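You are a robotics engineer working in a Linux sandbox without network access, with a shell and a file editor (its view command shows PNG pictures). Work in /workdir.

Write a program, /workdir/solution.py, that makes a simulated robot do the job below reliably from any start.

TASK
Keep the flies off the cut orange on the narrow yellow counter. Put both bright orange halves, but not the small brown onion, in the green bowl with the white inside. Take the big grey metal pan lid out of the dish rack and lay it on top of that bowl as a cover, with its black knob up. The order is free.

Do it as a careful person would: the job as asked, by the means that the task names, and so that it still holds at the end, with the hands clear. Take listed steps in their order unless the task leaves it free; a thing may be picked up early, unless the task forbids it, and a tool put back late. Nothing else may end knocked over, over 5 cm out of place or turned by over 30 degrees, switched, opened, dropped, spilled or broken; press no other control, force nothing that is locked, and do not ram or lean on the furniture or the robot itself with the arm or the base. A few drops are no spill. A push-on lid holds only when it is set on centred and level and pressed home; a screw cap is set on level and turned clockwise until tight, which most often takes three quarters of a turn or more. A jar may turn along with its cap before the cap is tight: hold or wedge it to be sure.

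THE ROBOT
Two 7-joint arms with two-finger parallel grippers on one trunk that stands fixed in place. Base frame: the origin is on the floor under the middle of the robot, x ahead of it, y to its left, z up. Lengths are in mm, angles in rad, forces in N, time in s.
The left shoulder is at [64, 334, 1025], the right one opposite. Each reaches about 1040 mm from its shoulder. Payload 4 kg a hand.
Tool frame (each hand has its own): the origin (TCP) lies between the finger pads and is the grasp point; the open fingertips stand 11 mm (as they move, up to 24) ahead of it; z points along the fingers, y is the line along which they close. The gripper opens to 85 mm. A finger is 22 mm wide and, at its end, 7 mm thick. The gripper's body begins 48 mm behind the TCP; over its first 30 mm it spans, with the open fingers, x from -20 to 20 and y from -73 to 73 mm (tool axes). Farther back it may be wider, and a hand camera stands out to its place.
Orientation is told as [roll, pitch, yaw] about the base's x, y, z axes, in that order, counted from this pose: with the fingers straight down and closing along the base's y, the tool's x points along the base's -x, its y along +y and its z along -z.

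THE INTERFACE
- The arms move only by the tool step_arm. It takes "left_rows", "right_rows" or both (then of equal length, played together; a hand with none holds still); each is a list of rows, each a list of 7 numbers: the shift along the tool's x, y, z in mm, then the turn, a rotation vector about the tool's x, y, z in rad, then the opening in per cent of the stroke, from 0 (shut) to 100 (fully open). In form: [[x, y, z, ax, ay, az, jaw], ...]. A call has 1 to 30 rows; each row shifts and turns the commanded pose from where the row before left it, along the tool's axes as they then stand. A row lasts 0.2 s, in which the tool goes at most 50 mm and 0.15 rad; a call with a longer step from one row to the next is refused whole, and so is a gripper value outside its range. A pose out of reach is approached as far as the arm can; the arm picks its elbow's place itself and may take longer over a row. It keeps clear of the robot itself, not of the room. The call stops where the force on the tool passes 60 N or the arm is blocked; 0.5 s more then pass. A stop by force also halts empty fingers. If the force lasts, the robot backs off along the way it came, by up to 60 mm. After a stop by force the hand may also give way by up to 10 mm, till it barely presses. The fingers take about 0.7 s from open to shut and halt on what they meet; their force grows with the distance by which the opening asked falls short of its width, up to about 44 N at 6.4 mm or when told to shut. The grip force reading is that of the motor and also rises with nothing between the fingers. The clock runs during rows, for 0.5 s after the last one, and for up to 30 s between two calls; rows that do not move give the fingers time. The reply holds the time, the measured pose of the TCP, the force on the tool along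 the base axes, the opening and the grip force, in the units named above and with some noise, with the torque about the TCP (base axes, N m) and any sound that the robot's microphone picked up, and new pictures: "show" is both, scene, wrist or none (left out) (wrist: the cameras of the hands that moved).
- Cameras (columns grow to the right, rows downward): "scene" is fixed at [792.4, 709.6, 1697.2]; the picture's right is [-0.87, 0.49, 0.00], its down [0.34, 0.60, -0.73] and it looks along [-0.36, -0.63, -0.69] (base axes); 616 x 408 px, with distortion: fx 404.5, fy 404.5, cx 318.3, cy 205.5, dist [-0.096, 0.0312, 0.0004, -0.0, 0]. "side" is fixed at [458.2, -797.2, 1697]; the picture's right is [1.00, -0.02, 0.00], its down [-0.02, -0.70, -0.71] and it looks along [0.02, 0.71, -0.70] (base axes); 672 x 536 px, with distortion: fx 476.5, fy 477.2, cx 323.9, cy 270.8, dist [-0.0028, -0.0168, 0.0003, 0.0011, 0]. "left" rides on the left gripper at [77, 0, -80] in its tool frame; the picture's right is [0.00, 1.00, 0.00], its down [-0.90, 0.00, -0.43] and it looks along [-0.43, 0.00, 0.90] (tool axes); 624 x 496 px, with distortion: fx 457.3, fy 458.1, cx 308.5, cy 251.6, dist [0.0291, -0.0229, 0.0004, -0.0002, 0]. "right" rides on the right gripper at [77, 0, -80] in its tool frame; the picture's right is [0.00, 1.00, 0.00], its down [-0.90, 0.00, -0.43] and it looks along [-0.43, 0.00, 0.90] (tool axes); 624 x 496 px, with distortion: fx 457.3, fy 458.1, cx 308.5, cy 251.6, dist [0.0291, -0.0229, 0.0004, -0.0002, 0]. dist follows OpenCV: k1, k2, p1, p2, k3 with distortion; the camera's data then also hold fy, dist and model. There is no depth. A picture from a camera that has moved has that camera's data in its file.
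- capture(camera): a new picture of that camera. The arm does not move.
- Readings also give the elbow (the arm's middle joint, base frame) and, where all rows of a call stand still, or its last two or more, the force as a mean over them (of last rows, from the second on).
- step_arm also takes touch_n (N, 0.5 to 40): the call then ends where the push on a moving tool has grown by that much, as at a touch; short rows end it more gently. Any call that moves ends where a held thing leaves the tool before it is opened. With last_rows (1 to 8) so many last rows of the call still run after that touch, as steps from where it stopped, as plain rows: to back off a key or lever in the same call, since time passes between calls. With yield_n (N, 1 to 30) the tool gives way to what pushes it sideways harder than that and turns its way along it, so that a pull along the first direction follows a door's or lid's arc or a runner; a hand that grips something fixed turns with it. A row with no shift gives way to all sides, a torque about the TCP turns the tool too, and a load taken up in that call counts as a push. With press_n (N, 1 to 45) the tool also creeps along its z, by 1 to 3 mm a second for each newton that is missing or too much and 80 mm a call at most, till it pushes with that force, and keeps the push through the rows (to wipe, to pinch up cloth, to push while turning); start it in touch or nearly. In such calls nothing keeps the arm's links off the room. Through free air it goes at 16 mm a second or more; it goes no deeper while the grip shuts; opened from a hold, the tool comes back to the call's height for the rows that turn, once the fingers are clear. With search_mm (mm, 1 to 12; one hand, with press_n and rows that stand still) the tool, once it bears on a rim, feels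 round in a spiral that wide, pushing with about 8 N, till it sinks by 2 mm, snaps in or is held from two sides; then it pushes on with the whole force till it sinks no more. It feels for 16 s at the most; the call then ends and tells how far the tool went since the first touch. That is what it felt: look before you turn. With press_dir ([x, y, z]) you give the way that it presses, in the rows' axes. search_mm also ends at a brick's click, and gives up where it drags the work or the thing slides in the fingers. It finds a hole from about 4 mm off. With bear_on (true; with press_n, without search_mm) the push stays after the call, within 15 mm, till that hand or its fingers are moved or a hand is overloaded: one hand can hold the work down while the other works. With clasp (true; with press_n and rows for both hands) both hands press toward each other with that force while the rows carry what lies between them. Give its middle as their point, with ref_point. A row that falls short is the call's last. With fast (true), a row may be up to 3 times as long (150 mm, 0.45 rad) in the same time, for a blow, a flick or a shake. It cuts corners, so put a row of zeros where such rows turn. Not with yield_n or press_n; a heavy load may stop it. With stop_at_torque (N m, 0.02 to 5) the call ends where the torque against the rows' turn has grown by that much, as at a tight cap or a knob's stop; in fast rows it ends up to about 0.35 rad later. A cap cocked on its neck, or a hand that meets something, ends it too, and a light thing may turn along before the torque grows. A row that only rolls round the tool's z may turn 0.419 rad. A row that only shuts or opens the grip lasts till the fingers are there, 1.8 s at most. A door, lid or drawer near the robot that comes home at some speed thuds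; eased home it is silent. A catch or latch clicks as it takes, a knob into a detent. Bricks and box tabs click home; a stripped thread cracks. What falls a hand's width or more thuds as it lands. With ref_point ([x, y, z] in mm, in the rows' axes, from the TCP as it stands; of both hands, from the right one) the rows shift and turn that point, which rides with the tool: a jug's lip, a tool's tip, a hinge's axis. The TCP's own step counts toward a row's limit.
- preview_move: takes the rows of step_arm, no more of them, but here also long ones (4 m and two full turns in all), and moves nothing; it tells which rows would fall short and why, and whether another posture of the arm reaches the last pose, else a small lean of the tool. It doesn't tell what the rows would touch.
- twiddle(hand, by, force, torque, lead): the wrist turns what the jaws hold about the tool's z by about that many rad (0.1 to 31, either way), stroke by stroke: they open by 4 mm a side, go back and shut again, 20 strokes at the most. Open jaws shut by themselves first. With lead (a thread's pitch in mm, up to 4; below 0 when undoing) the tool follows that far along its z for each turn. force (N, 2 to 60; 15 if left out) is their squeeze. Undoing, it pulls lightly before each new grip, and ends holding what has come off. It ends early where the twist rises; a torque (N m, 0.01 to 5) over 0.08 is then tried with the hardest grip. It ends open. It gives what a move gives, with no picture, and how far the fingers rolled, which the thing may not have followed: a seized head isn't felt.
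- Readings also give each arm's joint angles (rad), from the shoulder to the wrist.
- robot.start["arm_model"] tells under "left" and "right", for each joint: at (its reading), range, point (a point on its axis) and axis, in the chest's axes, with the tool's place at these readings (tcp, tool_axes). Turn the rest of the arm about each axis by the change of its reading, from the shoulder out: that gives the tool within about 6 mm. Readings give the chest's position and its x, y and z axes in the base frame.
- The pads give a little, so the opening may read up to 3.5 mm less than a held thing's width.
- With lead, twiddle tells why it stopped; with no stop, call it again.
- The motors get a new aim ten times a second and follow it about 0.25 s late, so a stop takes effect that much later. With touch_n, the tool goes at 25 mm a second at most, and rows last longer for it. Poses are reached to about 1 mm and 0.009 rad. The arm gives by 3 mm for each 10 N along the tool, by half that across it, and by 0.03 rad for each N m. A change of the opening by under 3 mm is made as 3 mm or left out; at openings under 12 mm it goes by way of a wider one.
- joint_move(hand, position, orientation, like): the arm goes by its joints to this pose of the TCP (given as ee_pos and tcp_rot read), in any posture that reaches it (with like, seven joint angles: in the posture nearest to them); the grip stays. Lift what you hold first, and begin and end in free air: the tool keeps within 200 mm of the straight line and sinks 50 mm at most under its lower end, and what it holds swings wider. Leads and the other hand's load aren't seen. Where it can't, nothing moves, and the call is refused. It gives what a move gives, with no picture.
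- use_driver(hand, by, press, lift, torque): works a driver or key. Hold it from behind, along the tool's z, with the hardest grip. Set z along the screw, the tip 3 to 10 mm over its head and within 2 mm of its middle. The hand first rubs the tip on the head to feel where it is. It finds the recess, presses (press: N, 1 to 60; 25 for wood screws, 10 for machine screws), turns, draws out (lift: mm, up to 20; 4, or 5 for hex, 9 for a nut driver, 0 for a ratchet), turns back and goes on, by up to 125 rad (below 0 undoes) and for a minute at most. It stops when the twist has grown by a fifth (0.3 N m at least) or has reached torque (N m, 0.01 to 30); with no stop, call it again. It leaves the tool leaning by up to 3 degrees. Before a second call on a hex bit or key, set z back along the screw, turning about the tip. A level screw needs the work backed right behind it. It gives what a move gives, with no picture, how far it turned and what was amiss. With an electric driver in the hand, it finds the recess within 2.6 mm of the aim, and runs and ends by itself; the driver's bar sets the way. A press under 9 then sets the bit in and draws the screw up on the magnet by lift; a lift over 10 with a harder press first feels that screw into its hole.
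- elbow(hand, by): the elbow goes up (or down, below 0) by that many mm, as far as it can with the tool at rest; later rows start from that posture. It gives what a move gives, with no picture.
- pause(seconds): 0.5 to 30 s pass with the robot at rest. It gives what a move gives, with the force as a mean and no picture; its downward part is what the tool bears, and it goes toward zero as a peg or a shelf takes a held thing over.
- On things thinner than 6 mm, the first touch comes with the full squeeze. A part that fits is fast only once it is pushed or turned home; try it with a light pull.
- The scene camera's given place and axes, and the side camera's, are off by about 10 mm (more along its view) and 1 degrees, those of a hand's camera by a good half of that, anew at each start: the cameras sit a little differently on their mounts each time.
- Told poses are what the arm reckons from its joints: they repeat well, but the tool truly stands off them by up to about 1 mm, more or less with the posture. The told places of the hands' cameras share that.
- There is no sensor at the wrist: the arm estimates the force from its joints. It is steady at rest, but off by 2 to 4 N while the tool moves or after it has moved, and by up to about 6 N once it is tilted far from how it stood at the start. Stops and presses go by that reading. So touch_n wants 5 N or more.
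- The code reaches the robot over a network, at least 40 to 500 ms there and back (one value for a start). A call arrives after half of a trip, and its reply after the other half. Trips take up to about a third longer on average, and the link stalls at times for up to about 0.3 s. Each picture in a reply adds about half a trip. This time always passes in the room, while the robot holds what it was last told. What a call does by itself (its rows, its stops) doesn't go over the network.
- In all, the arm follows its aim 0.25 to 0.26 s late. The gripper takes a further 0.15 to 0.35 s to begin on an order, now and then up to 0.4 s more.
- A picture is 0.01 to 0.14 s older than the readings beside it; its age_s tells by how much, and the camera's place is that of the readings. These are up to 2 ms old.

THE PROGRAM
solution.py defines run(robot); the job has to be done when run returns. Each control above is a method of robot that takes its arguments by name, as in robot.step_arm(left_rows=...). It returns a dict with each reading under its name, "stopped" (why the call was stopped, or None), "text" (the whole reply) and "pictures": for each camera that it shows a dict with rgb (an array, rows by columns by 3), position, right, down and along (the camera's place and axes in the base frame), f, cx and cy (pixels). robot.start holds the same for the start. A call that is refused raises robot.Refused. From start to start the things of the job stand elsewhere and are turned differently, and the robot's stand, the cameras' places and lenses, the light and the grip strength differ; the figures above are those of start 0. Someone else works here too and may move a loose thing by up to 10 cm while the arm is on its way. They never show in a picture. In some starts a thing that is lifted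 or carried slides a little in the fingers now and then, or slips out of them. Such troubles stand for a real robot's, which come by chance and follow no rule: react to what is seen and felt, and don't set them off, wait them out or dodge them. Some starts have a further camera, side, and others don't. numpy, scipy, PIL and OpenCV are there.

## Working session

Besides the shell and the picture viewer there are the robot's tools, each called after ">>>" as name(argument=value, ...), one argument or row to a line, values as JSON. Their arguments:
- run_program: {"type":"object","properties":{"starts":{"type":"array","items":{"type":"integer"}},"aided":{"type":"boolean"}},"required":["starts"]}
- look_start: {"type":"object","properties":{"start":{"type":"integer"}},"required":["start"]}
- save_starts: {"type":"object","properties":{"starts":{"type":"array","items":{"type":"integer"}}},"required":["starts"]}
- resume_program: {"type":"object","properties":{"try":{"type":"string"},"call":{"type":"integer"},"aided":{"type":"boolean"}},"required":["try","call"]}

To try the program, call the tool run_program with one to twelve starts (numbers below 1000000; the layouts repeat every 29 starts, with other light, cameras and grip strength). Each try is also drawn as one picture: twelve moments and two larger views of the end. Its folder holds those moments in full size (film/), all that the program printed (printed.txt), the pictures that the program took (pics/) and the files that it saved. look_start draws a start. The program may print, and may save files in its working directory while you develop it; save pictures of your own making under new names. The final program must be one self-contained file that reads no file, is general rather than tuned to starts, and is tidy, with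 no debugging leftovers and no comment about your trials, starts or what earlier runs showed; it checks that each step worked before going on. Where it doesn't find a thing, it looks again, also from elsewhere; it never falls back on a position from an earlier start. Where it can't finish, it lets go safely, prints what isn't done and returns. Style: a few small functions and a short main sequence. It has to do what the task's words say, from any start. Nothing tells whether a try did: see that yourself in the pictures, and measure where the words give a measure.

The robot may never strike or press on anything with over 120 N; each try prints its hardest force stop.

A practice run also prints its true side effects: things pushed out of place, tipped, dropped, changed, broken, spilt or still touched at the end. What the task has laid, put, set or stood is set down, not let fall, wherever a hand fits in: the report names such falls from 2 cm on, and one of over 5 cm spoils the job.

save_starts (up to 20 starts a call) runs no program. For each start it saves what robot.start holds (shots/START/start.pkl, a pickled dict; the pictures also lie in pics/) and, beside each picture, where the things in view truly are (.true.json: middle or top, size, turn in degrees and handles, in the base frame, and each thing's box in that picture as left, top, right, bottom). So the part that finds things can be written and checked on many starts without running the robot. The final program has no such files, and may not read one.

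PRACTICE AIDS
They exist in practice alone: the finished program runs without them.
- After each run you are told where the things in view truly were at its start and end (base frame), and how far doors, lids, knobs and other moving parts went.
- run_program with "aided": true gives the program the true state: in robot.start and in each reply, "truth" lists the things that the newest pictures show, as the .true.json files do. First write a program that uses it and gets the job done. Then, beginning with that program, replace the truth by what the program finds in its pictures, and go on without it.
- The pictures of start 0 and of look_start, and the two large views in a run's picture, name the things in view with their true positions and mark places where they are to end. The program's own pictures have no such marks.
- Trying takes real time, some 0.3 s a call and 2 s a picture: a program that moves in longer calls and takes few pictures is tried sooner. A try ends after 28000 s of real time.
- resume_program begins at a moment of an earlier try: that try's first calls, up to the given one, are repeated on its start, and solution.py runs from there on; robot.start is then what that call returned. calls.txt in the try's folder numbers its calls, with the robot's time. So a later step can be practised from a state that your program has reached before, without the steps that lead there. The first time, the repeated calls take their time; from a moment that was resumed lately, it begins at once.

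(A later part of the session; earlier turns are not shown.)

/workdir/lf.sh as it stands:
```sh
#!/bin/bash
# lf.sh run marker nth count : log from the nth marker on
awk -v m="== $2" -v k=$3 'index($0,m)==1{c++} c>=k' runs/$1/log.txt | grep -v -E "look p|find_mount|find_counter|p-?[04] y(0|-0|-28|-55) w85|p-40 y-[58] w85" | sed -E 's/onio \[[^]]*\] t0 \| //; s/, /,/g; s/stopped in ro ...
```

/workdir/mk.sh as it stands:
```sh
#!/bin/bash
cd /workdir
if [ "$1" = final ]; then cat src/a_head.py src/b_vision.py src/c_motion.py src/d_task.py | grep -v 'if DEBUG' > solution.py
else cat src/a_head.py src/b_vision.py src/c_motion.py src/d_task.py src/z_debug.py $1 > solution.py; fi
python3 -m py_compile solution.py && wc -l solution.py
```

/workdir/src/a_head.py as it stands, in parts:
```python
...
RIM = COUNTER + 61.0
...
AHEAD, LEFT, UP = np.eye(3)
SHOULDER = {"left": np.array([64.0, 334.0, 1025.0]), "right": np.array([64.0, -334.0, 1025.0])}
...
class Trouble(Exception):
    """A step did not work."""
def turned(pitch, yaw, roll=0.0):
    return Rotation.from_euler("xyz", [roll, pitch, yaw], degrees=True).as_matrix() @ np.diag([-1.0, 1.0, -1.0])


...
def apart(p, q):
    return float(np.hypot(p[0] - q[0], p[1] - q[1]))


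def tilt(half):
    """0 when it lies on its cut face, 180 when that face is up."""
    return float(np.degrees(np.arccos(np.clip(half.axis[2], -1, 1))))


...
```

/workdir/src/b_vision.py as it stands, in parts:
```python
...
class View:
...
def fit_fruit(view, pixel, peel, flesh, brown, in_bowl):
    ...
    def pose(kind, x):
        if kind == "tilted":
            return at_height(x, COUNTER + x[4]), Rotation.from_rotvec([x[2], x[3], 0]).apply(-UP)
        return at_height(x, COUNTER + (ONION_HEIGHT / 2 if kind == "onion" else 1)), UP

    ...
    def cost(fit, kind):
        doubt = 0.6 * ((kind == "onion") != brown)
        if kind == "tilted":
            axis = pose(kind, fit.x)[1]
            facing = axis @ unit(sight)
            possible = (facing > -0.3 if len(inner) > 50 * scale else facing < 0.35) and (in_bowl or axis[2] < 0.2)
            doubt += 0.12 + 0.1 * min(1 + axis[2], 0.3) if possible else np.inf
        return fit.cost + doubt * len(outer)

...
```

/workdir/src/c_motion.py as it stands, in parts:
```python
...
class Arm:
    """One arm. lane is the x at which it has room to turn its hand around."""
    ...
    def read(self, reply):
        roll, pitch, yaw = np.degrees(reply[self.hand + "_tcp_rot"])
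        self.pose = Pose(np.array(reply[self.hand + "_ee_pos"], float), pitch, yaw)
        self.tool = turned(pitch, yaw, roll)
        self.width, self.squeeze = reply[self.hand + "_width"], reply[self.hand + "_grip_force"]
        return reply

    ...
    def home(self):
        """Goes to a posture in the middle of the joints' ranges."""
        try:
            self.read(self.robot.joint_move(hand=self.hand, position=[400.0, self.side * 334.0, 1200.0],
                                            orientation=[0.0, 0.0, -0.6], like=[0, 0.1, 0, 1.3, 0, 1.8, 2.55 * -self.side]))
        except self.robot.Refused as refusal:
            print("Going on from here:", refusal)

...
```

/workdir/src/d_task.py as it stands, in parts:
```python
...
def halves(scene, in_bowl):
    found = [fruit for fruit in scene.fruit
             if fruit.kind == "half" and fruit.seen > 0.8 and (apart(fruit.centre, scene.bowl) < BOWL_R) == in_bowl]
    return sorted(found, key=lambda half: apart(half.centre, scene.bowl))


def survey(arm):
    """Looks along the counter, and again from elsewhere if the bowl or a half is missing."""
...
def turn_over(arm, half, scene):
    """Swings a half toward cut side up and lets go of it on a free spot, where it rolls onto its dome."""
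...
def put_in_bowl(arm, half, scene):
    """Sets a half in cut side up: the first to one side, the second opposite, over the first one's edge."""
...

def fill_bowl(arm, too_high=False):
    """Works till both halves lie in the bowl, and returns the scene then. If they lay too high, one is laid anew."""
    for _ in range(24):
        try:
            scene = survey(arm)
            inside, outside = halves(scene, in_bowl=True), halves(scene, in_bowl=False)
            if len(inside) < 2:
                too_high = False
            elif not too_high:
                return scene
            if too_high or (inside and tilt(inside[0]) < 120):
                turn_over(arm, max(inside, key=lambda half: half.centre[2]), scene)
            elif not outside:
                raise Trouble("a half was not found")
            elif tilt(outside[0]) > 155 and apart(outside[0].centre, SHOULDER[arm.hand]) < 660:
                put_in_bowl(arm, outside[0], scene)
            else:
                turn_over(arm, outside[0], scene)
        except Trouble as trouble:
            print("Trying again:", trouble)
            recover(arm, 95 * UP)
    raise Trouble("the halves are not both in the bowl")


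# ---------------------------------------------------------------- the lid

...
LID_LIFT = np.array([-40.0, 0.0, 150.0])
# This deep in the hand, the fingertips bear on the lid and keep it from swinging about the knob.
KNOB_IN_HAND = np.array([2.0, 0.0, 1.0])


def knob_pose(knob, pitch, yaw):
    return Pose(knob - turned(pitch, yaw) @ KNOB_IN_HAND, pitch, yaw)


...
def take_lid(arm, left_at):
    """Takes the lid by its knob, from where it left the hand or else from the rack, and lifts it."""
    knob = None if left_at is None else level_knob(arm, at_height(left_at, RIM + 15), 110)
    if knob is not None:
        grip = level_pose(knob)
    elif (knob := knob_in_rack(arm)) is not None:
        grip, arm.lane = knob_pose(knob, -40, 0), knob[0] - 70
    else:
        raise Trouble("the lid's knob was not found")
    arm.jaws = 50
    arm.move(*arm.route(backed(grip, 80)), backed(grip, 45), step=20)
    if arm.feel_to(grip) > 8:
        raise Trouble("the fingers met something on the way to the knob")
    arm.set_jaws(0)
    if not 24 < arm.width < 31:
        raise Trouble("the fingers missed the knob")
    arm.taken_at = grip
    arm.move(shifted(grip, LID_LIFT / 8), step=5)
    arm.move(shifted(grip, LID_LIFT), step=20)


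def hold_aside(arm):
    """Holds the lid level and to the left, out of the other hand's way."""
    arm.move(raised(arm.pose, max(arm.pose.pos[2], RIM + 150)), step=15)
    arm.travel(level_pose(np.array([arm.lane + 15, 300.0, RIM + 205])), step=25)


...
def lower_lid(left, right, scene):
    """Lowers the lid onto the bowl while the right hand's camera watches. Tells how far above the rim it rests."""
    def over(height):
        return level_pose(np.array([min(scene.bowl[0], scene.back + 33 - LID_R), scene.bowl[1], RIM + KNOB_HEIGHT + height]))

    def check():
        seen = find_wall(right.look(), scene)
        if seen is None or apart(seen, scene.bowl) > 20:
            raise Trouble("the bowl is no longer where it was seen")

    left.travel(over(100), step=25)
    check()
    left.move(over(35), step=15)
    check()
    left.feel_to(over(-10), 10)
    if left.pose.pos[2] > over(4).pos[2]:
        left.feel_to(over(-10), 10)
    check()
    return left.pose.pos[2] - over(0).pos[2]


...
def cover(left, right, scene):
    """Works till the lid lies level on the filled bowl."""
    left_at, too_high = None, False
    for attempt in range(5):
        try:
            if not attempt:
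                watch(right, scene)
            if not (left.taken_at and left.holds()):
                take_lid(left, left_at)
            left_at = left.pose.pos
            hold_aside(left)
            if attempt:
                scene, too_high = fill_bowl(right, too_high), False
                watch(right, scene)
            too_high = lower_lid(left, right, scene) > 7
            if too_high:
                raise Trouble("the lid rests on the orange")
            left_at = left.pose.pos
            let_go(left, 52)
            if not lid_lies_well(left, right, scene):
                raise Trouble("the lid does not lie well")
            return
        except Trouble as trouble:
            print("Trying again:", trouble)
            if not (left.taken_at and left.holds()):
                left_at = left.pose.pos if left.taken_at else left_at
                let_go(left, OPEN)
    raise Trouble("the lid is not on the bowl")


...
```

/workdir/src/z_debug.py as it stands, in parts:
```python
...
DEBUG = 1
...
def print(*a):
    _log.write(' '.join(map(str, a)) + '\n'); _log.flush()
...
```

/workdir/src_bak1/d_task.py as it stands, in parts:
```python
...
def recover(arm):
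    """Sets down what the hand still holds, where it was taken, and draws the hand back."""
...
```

```bash
cd /workdir && ./lf.sh 018_start5 take_lid 1 26; echo ....; ./lf.sh 018_start7 lower_lid 3 26 | sed -E 's/  T .*\| /  T /'
```

```text
== take_lid 245.5
      knob [ 586.8  416.  1025.8] 0.68
      knob [ 588.5  415.  1025.3] 0.69
 l  5  [560,416,1061] p-40 y0 w50.5/50 g0.1 F[-2,-1,-1] t259 
 l  9t [590,414,1032] p-41 y-0 w50.8/50 g0.8 F[-4,0,4] t262 
  T [593,-257,925] t0 | [576,-241,921] t176 | [626,-281,929] t127 | [613,415,1029] t105
 l  3  [588,414,1034] p-40 y-1 w27.7/0 g39.1 F[-7,-2,9] t264 
  T [593,-257,925] t0 | [576,-241,921] t176 | [626,-281,929] t127 | [614,415,1029] t105
 l  3  [586,416,1038] p-39 y0 w27.7/0 g38.4 F[-1,-1,-5] t265 
  T [593,-257,925] t0 | [576,-241,921] t176 | [626,-281,929] t127 | [612,416,1032] t102
Trying again: the left hand fell short
== hold_aside 265.1
 l  5  [586,416,1108] p-39 y0 w27.7/0 g39.0 F[-1,0,-4] t267 
  T [593,-257,925] t0 | [576,-241,921] t176 | [626,-281,929] t127 | [613,417,1096] t79
 l 35  [518,357,1133] p0 y-85 w0.0/0 g28.6 F[-1,1,0] t271 row 17 the held thing left the tool; the commanded pose is n
  T [593,-257,925] t0 | [576,-241,921] t176 | [626,-281,929] t127 | [565,328,1025] t51
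Trying again: row 17 the held thing left the tool; the commanded pose is now the measured one
 l  3  [518,358,1133] p0 y-85 w85.1/85 g0.0 F[-1,1,0] t273 
 l  6  [518,358,1178] p0 y-85 w85.1/85 g0.1 F[-2,-1,-1] t275 
== take_lid 274.9
 l 20  [399,333,1146] p62 y-152 w85.1/85 g0.1 F[-1,-1,-1] t280 
 l  2  [432,272,1146] p62 y-152 w85.1/85 g0.0 F[0,-2,-1] t281 
      knob [ 554.8  324.4 1021.5] 0.27
      knob [ 572.6  329.  1021. ] 0.54
      knob [ 571.1  329.  1020.6] 0.56
 l 15  [543,329,1056] p-40 y-0 w50.5/50 g0.0 F[-2,0,-2] t306 
....
== lower_lid 1131.1
 l 20  [571,-173,1096] p62 y160 w27.2/0 g41.2 F[0,1,-3] t1137 
  T [581,-173,1064] t12
  T [580,-173,1064] t12
      wall [ 576. -170.  956.] 101.0 131
 l  5  [570,-171,1029] p62 y160 w27.2/0 g40.6 F[-1,2,-1] t1139 
  T [580,-171,997] t12
      wall [ 576. -170.  956.] 73.0 146
 l  9t [570,-171,1016] p63 y162 w27.6/0 g40.9 F[-2,0,-1] t1142 row 7 the force on the tool changed by as much as was a
  T [580,-174,985] t5
 l  7t [570,-171,1010] p62 y161 w27.6/0 g40.5 F[-2,1,-1] t1144 row 4 the force on the tool changed by as much as was a
  T [580,-174,979] t1
      wall [ 574. -172.  956.] 76.0 98
Trying again: the lid rests on the orange
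== hold_aside 1143.5
 l  7  [570,-172,1107] p62 y159 w27.6/0 g40.5 F[-2,1,-3] t1147 
  T [580,-174,1075] t1
 l 19  [576,126,1141] p62 y-174 w0.0/0 g32.4 F[-2,2,1] t1150 row 13 the held thing left the tool; the commanded pose i
  T [403,133,869] t29
Trying again: row 13 the held thing left the tool; the commanded pose is now the measured one
 l  3  [576,126,1140] p62 y-174 w84.8/85 g0.1 F[-1,0,0] t1152 
  T [207,228,24] t162
 l  6  [545,123,1167] p62 y-174 w84.8/85 g0.0 F[-1,2,0] t1154 
== take_lid 1154.5
 l  3  [459,155,1146] p62 y-177 w84.8/85 g0.0 F[1,0,0] t1156 
 l  2  [462,85,1145] p62 y-177 w84.8/85 g0.0 F[0,3,-1] t1159 
```

```bash
cd /workdir && for s in 13 7; do grep -B12 -m1 "a half was not found" runs/018_start$s/log.txt | grep -E "look p|find_fruit|  T " | tail -4 | cut -c1-170; done; grep -B14 -m1 "no place to look" runs/018_start22/log.txt | cut -c1-150 | tail -9
```

```text
     T enam [586, -173, 925] t0 | oran [553, -167, 951] t165 | oran [587, -172, 922] t164 | pan  [586, 301, 1124] t1
   look p59_survey
   look p60_survey
   find_fruit h [551, -166, 953] t170 s1.18 | o [613, -691, 921] t0 s1.17
     T enam [573, -170, 925] t0 | oran [541, -167, 951] t159 | oran [577, -169, 922] t164 | pan  [594, 305, 1137] t1
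     T enam [573, -170, 925] t0 | oran [541, -167, 951] t159 | oran [577, -169, 922] t164 | pan  [594, 304, 1137] t1
   look p53_survey
   find_fruit h [536, -178, 955] t149 s1.19 | o [613, -711, 921] t0 s1.17 | h [559, -186, 954] t65 s0.64 | h [526, -207, 1049] t13 s0.59
     T enam [536, -139, 925] t0 | oran [550, -117, 923] t168 | oran [631, -696, 914] t0 | pan  [605, 365, 1030] t105
 r  3  [551,-121,946] p0 y50 w77.7/77 g0.1 F[0,1,0] q[-0.2,1.1,-1.6,1.3,1.1,1.7,2.9] t92 
     T enam [536, -139, 925] t0 | oran [547, -119, 922] t164 | oran [631, -696, 914] t0 | pan  [605, 365, 1030] t105
 r  6  [551,-121,992] p0 y50 w77.7/77 g0.2 F[1,0,0] q[-0.2,1.1,-1.6,1.2,1.1,1.8,2.9] t94 
 r  4  [531,-122,1042] p-0 y50 w85.3/85 g0.0 F[2,0,-1] q[-0.2,1.0,-1.6,1.2,1.0,1.8,2.9] t96 
   unreachable [ 505. -130. 1170.] 0 0
   unreachable [ 510. -370. 1170.] 0 -28
   unreachable [ 490. -600. 1160.] -4 -55
Trying again: no place to look from is in reach
```

```bash
cd /workdir && ./lf.sh 018_start6 lower_lid 1 12; ./lf.sh 018_start26 lower_lid 1 13; grep -h "wall \[" runs/018_*/log.txt | awk '{print $(NF-1)}' | sort -n | head -8 | tr '\n' ' '; for s in 6 7 5; do grep -B9 "held thing left" runs/018_start$s/log.txt | grep -E "^ r|  T |^==" | tail -n +1 | sed -E 's/onio \[[^]]*\] t0 \| //; s/, /,/g; s/ q\[[^]]*\]//; s/(oran|enam|pan) +//g; s/^ +T /  T /' | cut -c1-100 | head -7; grep -m1 -A1 "held thing left" runs/018_start$s/log.txt | tail -1 | cut -c1-140; done
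```

```text
== lower_lid 377.3
 l 12  [562,27,1093] p62 y173 w27.5/0 g41.0 F[-2,-2,-7] t380 
  T [562,26,925] t0 | [544,42,921] t179 | [588,-4,930] t126 | [585,26,1072] t41
      wall [568.  37. 956.] 97.0 113
 l  5  [561,26,1033] p63 y173 w27.3/0 g40.8 F[-6,-1,-2] t382 
  T [549,25,936] t20 | [521,40,935] t159 | [566,-5,939] t135 | [580,25,1009] t22
      wall [550.  43. 956.] 63.0 77
Trying again: the bowl is no longer where it was seen
Not done: the lid is not on the bowl
== recover 382.2
 l  8  [564,28,1174] p62 y173 w27.3/0 g40.7 F[-2,0,-9] t385 
  T [563,26,925] t0 | [560,41,926] t141 | [568,-13,928] t132 | [577,28,1150] t9
== lower_lid 327.7
 l 27  [579,-351,1098] p63 y152 w27.7/0 g34.4 F[1,2,-2] t334 
  T [582,-355,925] t0 | [569,-335,921] t178 | [605,-389,929] t127 | [600,-362,1080] t51
      wall [ 579. -358.  956.] 92.0 101
 l  5  [578,-350,1031] p62 y152 w27.7/0 g34.6 F[1,0,-3] t336 
  T [571,-353,925] t0 | [569,-329,921] t175 | [584,-391,930] t127 | [591,-358,1008] t13
      wall [ 569. -354.  956.] 94.0 105
 l 10t [577,-351,1005] p62 y153 w27.7/0 g34.6 F[2,1,0] t339 row 9 the force on the tool changed by as much as was aske
  T [571,-352,925] t0 | [566,-323,929] t176 | [581,-386,925] t145 | [588,-357,982] t2
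 l  5t [578,-352,1004] p62 y152 w27.7/0 g35.0 F[1,0,1] t340 row 5 the force on the tool changed by as much as was aske
  T [571,-352,925] t0 | [566,-322,931] t176 | [581,-385,924] t148 | [589,-358,981] t2
      wall [ 569. -352.  956.] 89.0 113
Trying again: the lid rests on the orange
55.0 63.0 65.0 66.0 68.0 68.0 69.0 73.0  r 13  [607,-280,997] p0 y-50 w85.1/85 g0.0 F[1,0,2] t83 
 r 13t [602,-283,935] p-0 y-50 w85.1/85 g0.1 F[-1,0,1] t88 
 r  3  [603,-283,937] p-0 y-50 w68.9/64 g15.8 F[0,-1,3] t90 
  T [563,26,925] t0 | [601,-280,914] t180 | [589,-416,914] t0 | [605,515,1030] t105
 r 19  [589,-118,1010] p0 y-50 w63.6/64 g0.1 F[0,0,1] t93 stopped in row 13 (right hand): the held t
  T [563,26,925] t0 | [574,-157,914] t175 | [589,-416,914] t0 | [605,515,1030] t105
     T enam [563, 26, 925] t0 | onio [563, -527, 921] t0 | oran [574, -157, 914] t175 | oran [589, -416, 914] t0 | pan  [605, 515, 1030] t10
 r 14  [631,-492,998] p-0 y-47 w85.2/85 g0.1 F[0,0,-1] t195 
  T [579,-173,925] t0 | [599,-179,921] t180 | [632,-492,914] t180 | [655,415,1030] t105
 r 13t [631,-492,936] p0 y-47 w85.2/85 g0.0 F[0,0,-1] t199 
 r  3  [631,-492,937] p-0 y-47 w69.2/64 g18.6 F[-1,0,3] t202 
 r 21  [623,-463,1010] p-0 y-45 w64.4/64 g0.1 F[0,-2,0] t204 stopped in row 6 (right hand): the held
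  T [579,-173,925] t0 | [599,-179,921] t180 | [632,-491,914] t173 | [655,415,1030] t105
  T [572,-170,925] t0 | [541,-168,935] t176 | [596,-172,925] t141 | [580,-174,985] t5
     T enam [579, -173, 925] t0 | onio [613, -711, 921] t0 | oran [599, -179, 921] t180 | oran [632, -491, 914] t173 | pan  [655, 415, 1030]
== turn_over 92.6
 r  9  [490,-550,961] p-42 y-80 w85.1/85 g0.0 F[0,0,1] t97 
 r 12t [495,-590,916] p-42 y-80 w85.1/85 g0.1 F[0,0,1] t101 
 r  3  [495,-589,917] p-42 y-80 w67.3/64 g13.9 F[0,0,3] t103 
  T [593,-257,925] t0 | [612,-272,921] t178 | [496,-595,915] t1 | [605,415,1030] t105
 r 18  [546,-545,950] p19 y-103 w62.7/64 g0.0 F[0,1,1] t107 stopped in row 12 (right hand): the held
  T [593,-257,925] t0 | [612,-272,921] t178 | [544,-522,914] t0 | [605,415,1030] t105
     T enam [593, -257, 925] t0 | onio [563, -710, 921] t0 | oran [612, -272, 921] t178 | oran [544, -522, 914] t0 | pan  [605, 415, 1030] t
```

```bash
cd /workdir && python3 - <<'E'
p='src/b_vision.py'; s=open(p).read()
s=s.replace("and (in_bowl or axis[2] < 0.2)","and (fit.x[4] < 90 if in_bowl else axis[2] < 0.2)")
open(p,'w').write(s)
p='src/d_task.py'; s=open(p).read()
a=s.index('def fill_bowl('); b=s.index('# ---------------------------------------------------------------- the lid')
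s=s[:a]+'''def fill_bowl(arm, redo=False):
    """Works till both halves lie low in the bowl, and returns the scene then. With redo it empties the bowl first."""
    for _ in range(24):
        try:
            scene = survey(arm)
            inside, outside = halves(scene, in_bowl=True), halves(scene, in_bowl=False)
            top = max(inside, key=lambda half: half.centre[2], default=None)
            redo = top is not None and (redo or top.centre[2] > RIM + 8 or (len(inside) == 1 and tilt(top) < 120))
            if redo:
                turn_over(arm, top, scene)
            elif len(inside) >= 2:
                return scene
            elif not outside:
                raise Trouble("a half was not found")
            elif tilt(outside[0]) > 155 and apart(outside[0].centre, SHOULDER[arm.hand]) < 660:
                put_in_bowl(arm, outside[0], scene)
            else:
                turn_over(arm, outside[0], scene)
        except Trouble as trouble:
            print("Trying again:", trouble)
            recover(arm, 95 * UP)
    raise Trouble("the halves are not both in the bowl")


'''+s[b:]
s=s.replace('''# This deep in the hand, the fingertips bear on the lid and keep it from swinging about the knob.
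KNOB_IN_HAND = np.array([2.0, 0.0, 1.0])
''','''# This deep in the hand, the fingertips bear on the lid and keep it from swinging about the knob.
KNOB_IN_HAND = np.array([3.5, 0.0, 6.0])
# The knob rests on the rack's top wire, so the fingers reach in over that wire and push the lid off it.
OVER_WIRE = np.array([7.5, 0.0, -2.0])
''')
s=s.replace("knob_pose(knob, -40, 0), knob[0] - 70","knob_pose(knob + OVER_WIRE, -40, 0), knob[0] - 70")
s=s.replace("lower_lid(left, right, scene) > 7","lower_lid(left, right, scene) > 13")
s=s.replace('''    raise Trouble("the lid is not on the bowl")''','''    if left.taken_at:
        hold_aside(left)
    raise Trouble("the lid is not on the bowl")''')
s=s.replace("    return left.pose.pos[2] - over(0).pos[2]","    print('   rest height', (left.pose.pos - over(0).pos).round(1)) if DEBUG else 0\n    return left.pose.pos[2] - over(0).pos[2]")
open(p,'w').write(s)
E
python3 - <<'E'
exec(open('/workdir/src/a_head.py').read())
print(np.array([7.5,0,-2])-turned(-40,0)@[3.5,0,6])
E
cat > src/x_lid.py <<'E'
def _run0(robot):
    left, right = Arm(robot, "left"), Arm(robot, "right")
    left.home(); right.home()
    scene = survey(right)
    globals()['fill_bowl'] = lambda arm, redo: survey(arm)
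    try:
        cover(left, right, scene); print("Done")
    except Trouble as t:
        print("Not done", t)
    recover(left, LID_LIFT); recover(right, 95 * UP)
E
./mk.sh src/x_lid.py
```

```text
[6.32442989 0.         4.84602329]
986 solution.py
```

>>> run_program(
  starts=[5,6,7,13,26,15],
  aided=true,
)

```text
start 5: the program ran to its end; ended at 120 s after 61 calls; force stops 0; side effects: none; picture: runs/019_start5/film.png
truly, at the start (base frame, mm): orange half middle [513.0, -463.0, 914.0], turned 66.0 degrees; enamel bowl middle [593.0, -257.0, 925.0], turned -143.0 degrees; orange half middle [494.0, -595.0, 915.0], turned -82.0 degrees; pan lid middle [605.0, 415.0, 1030.0], turned 180.0 degrees; dish soap bottle middle [735.0, 38.0, 1026.0], turned 0.0 degrees; salad bowl middle [705.0, 195.0, 1002.0], turned 0.0 degrees
truly, at the end (base frame, mm): orange half middle [513.0, -463.0, 914.0], turned 66.0 degrees; enamel bowl middle [593.0, -257.0, 925.0], turned -143.0 degrees; orange half middle [494.0, -595.0, 915.0], turned -82.0 degrees; pan lid middle [593.0, -253.0, 978.0], turned 158.0 degrees; left hutch door middle [726.0, -353.0, 1199.0], slid to 0.0 (shut 0.0, open 500.0); salad bowl middle [705.0, 195.0, 1002.0], turned 0.0 degrees; mixing bowl middle [705.0, 195.0, 962.0], turned 0.0 degrees
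truly, parts that move: left hutch door slides from 0 (shut) to 500 (open) mm: 0 at the start, 0 to 0 on the way, 0 at the end; counter drawer slides from 0 (shut) to 312 (open) mm: 45 at the start, 45 to 45 on the way, 45 at the end; right hutch door slides from 0 (shut) to 500 (open) mm: 0 at the start, 0 to 0 on the way, 0 at the end

start 6: the program ran to its end; ended at 116 s after 61 calls; force stops 0; side effects: none; picture: runs/019_start6/film.png
truly, at the start (base frame, mm): orange half middle [529.0, -231.0, 914.0], turned 48.0 degrees; enamel bowl middle [563.0, 26.0, 925.0], turned -164.0 degrees; orange half middle [589.0, -416.0, 914.0], turned -162.0 degrees; pan lid middle [605.0, 515.0, 1030.0], turned 180.0 degrees; left hutch door middle [726.0, -253.0, 1199.0], slid to 0.0 (shut 0.0, open 500.0)
truly, at the end (base frame, mm): orange half middle [529.0, -231.0, 914.0], turned 48.0 degrees; enamel bowl middle [563.0, 26.0, 925.0], turned -163.0 degrees; orange half middle [589.0, -416.0, 914.0], turned -162.0 degrees; pan lid middle [562.0, 27.0, 978.0], turned 174.0 degrees; left hutch door middle [726.0, -253.0, 1199.0], slid to 0.0 (shut 0.0, open 500.0); salad bowl middle [705.0, 295.0, 1002.0], turned 0.0 degrees; onion middle [563.0, -527.0, 921.0], turned 0.0 degrees; mixing bowl middle [705.0, 295.0, 962.0], turned 0.0 degrees; dish soap bottle middle [735.0, 138.0, 1026.0], turned 0.0 degrees
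truly, parts that move: left hutch door slides from 0 (shut) to 500 (open) mm: 0 at the start, 0 to 0 on the way, 0 at the end; counter drawer slides from 0 (shut) to 312 (open) mm: 45 at the start, 45 to 45 on the way, 45 at the end; right hutch door slides from 0 (shut) to 500 (open) mm: 0 at the start, 0 to 0 on the way, 0 at the end

start 7: the program ran to its end; ended at 150 s after 62 calls; force stops 0; side effects: none; picture: runs/019_start7/film.png
truly, at the start (base frame, mm): orange half middle [668.0, -460.0, 914.0], turned 136.0 degrees; enamel bowl middle [579.0, -173.0, 925.0], turned 2.0 degrees; orange half middle [589.0, -806.0, 914.0], turned 73.0 degrees; pan lid middle [655.0, 415.0, 1030.0], turned 180.0 degrees; left hutch door middle [776.0, -353.0, 1199.0], slid to 0.0 (shut 0.0, open 500.0)
truly, at the end (base frame, mm): orange half middle [668.0, -460.0, 914.0], turned 136.0 degrees; enamel bowl middle [579.0, -172.0, 925.0], turned 2.0 degrees; orange half middle [589.0, -806.0, 914.0], turned 73.0 degrees; pan lid middle [577.0, -173.0, 978.0], turned 165.0 degrees; left hutch door middle [776.0, -353.0, 1199.0], slid to 0.0 (shut 0.0, open 500.0); salad bowl middle [755.0, 195.0, 1002.0], turned 0.0 degrees
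truly, parts that move: left hutch door slides from 0 (shut) to 500 (open) mm: 0 at the start, 0 to 0 on the way, 0 at the end; right hutch door slides from 0 (shut) to 500 (open) mm: 0 at the start, 0 to 0 on the way, 0 at the end; counter drawer slides from 0 (shut) to 312 (open) mm: 45 at the start, 45 to 45 on the way, 45 at the end

start 13: the program ran to its end; ended at 122 s after 61 calls; force stops 0; side effects: none; picture: runs/019_start13/film.png
truly, at the start (base frame, mm): orange half middle [598.0, -375.0, 914.0], turned 112.0 degrees; enamel bowl middle [593.0, -183.0, 925.0], turned -85.0 degrees; orange half middle [644.0, -516.0, 914.0], turned 86.0 degrees; pan lid middle [655.0, 365.0, 1030.0], turned 180.0 degrees; left hutch door middle [776.0, -403.0, 1199.0], slid to 0.0 (shut 0.0, open 500.0)
truly, at the end (base frame, mm): orange half middle [598.0, -375.0, 914.0], turned 112.0 degrees; enamel bowl middle [593.0, -183.0, 925.0], turned -85.0 degrees; orange half middle [644.0, -516.0, 914.0], turned 86.0 degrees; pan lid middle [592.0, -181.0, 978.0], turned 161.0 degrees; left hutch door middle [776.0, -403.0, 1199.0], slid to 0.0 (shut 0.0, open 500.0)
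truly, parts that move: left hutch door slides from 0 (shut) to 500 (open) mm: 0 at the start, 0 to 0 on the way, 0 at the end; counter drawer slides from 0 (shut) to 312 (open) mm: 45 at the start, 45 to 45 on the way, 45 at the end

start 26: the program ran to its end; ended at 126 s after 61 calls; force stops 0; side effects: none; picture: runs/019_start26/film.png
truly, at the start (base frame, mm): orange half middle [551.0, -536.0, 914.0], turned 92.0 degrees; enamel bowl middle [583.0, -356.0, 925.0], turned 45.0 degrees; orange half middle [534.0, -731.0, 914.0], turned -99.0 degrees; pan lid middle [605.0, 365.0, 1030.0], turned 180.0 degrees; dish soap bottle middle [735.0, -12.0, 1026.0], turned 0.0 degrees; left hutch door middle [726.0, -403.0, 1199.0], slid to 0.0 (shut 0.0, open 500.0); salad bowl middle [705.0, 145.0, 1002.0], turned 0.0 degrees; mixing bowl middle [705.0, 145.0, 962.0], turned 0.0 degrees
truly, at the end (base frame, mm): orange half middle [551.0, -536.0, 914.0], turned 92.0 degrees; enamel bowl middle [583.0, -356.0, 925.0], turned 44.0 degrees; orange half middle [534.0, -731.0, 914.0], turned -99.0 degrees; pan lid middle [574.0, -350.0, 978.0], turned 151.0 degrees; left hutch door middle [726.0, -403.0, 1199.0], slid to 0.0 (shut 0.0, open 500.0); salad bowl middle [704.0, 145.0, 1002.0], turned 0.0 degrees; mixing bowl middle [704.0, 145.0, 962.0], turned 0.0 degrees
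truly, parts that move: left hutch door slides from 0 (shut) to 500 (open) mm: 0 at the start, 0 to 0 on the way, 0 at the end; counter drawer slides from 0 (shut) to 312 (open) mm: 45 at the start, 45 to 45 on the way, 45 at the end; right hutch door slides from 0 (shut) to 500 (open) mm: 0 at the start, 0 to 0 on the way, 0 at the end

start 15: the program ran to its end; ended at 119 s after 61 calls; force stops 0; side effects: none; picture: runs/019_start15/film.png
truly, at the start (base frame, mm): orange half middle [592.0, -362.0, 914.0], turned 44.0 degrees; enamel bowl middle [630.0, -105.0, 925.0], turned 85.0 degrees; orange half middle [691.0, -450.0, 914.0], turned 178.0 degrees; pan lid middle [655.0, 415.0, 1030.0], turned 180.0 degrees; left hutch door middle [776.0, -353.0, 1199.0], slid to 0.0 (shut 0.0, open 500.0); onion middle [613.0, -510.0, 921.0], turned 0.0 degrees
truly, at the end (base frame, mm): orange half middle [592.0, -362.0, 914.0], turned 44.0 degrees; enamel bowl middle [630.0, -105.0, 925.0], turned 85.0 degrees; orange half middle [691.0, -450.0, 914.0], turned 178.0 degrees; pan lid middle [631.0, -105.0, 978.0], turned 177.0 degrees; left hutch door middle [776.0, -353.0, 1199.0], slid to 0.0 (shut 0.0, open 500.0); onion middle [613.0, -510.0, 921.0], turned 0.0 degrees; salad bowl middle [754.0, 195.0, 1002.0], turned 0.0 degrees
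truly, parts that move: left hutch door slides from 0 (shut) to 500 (open) mm: 0 at the start, 0 to 0 on the way, 0 at the end; right hutch door slides from 0 (shut) to 500 (open) mm: 0 at the start, 0 to 0 on the way, 0 at the end; counter drawer slides from 0 (shut) to 312 (open) mm: 45 at the start, 45 to 45 on the way, 45 at the end
```

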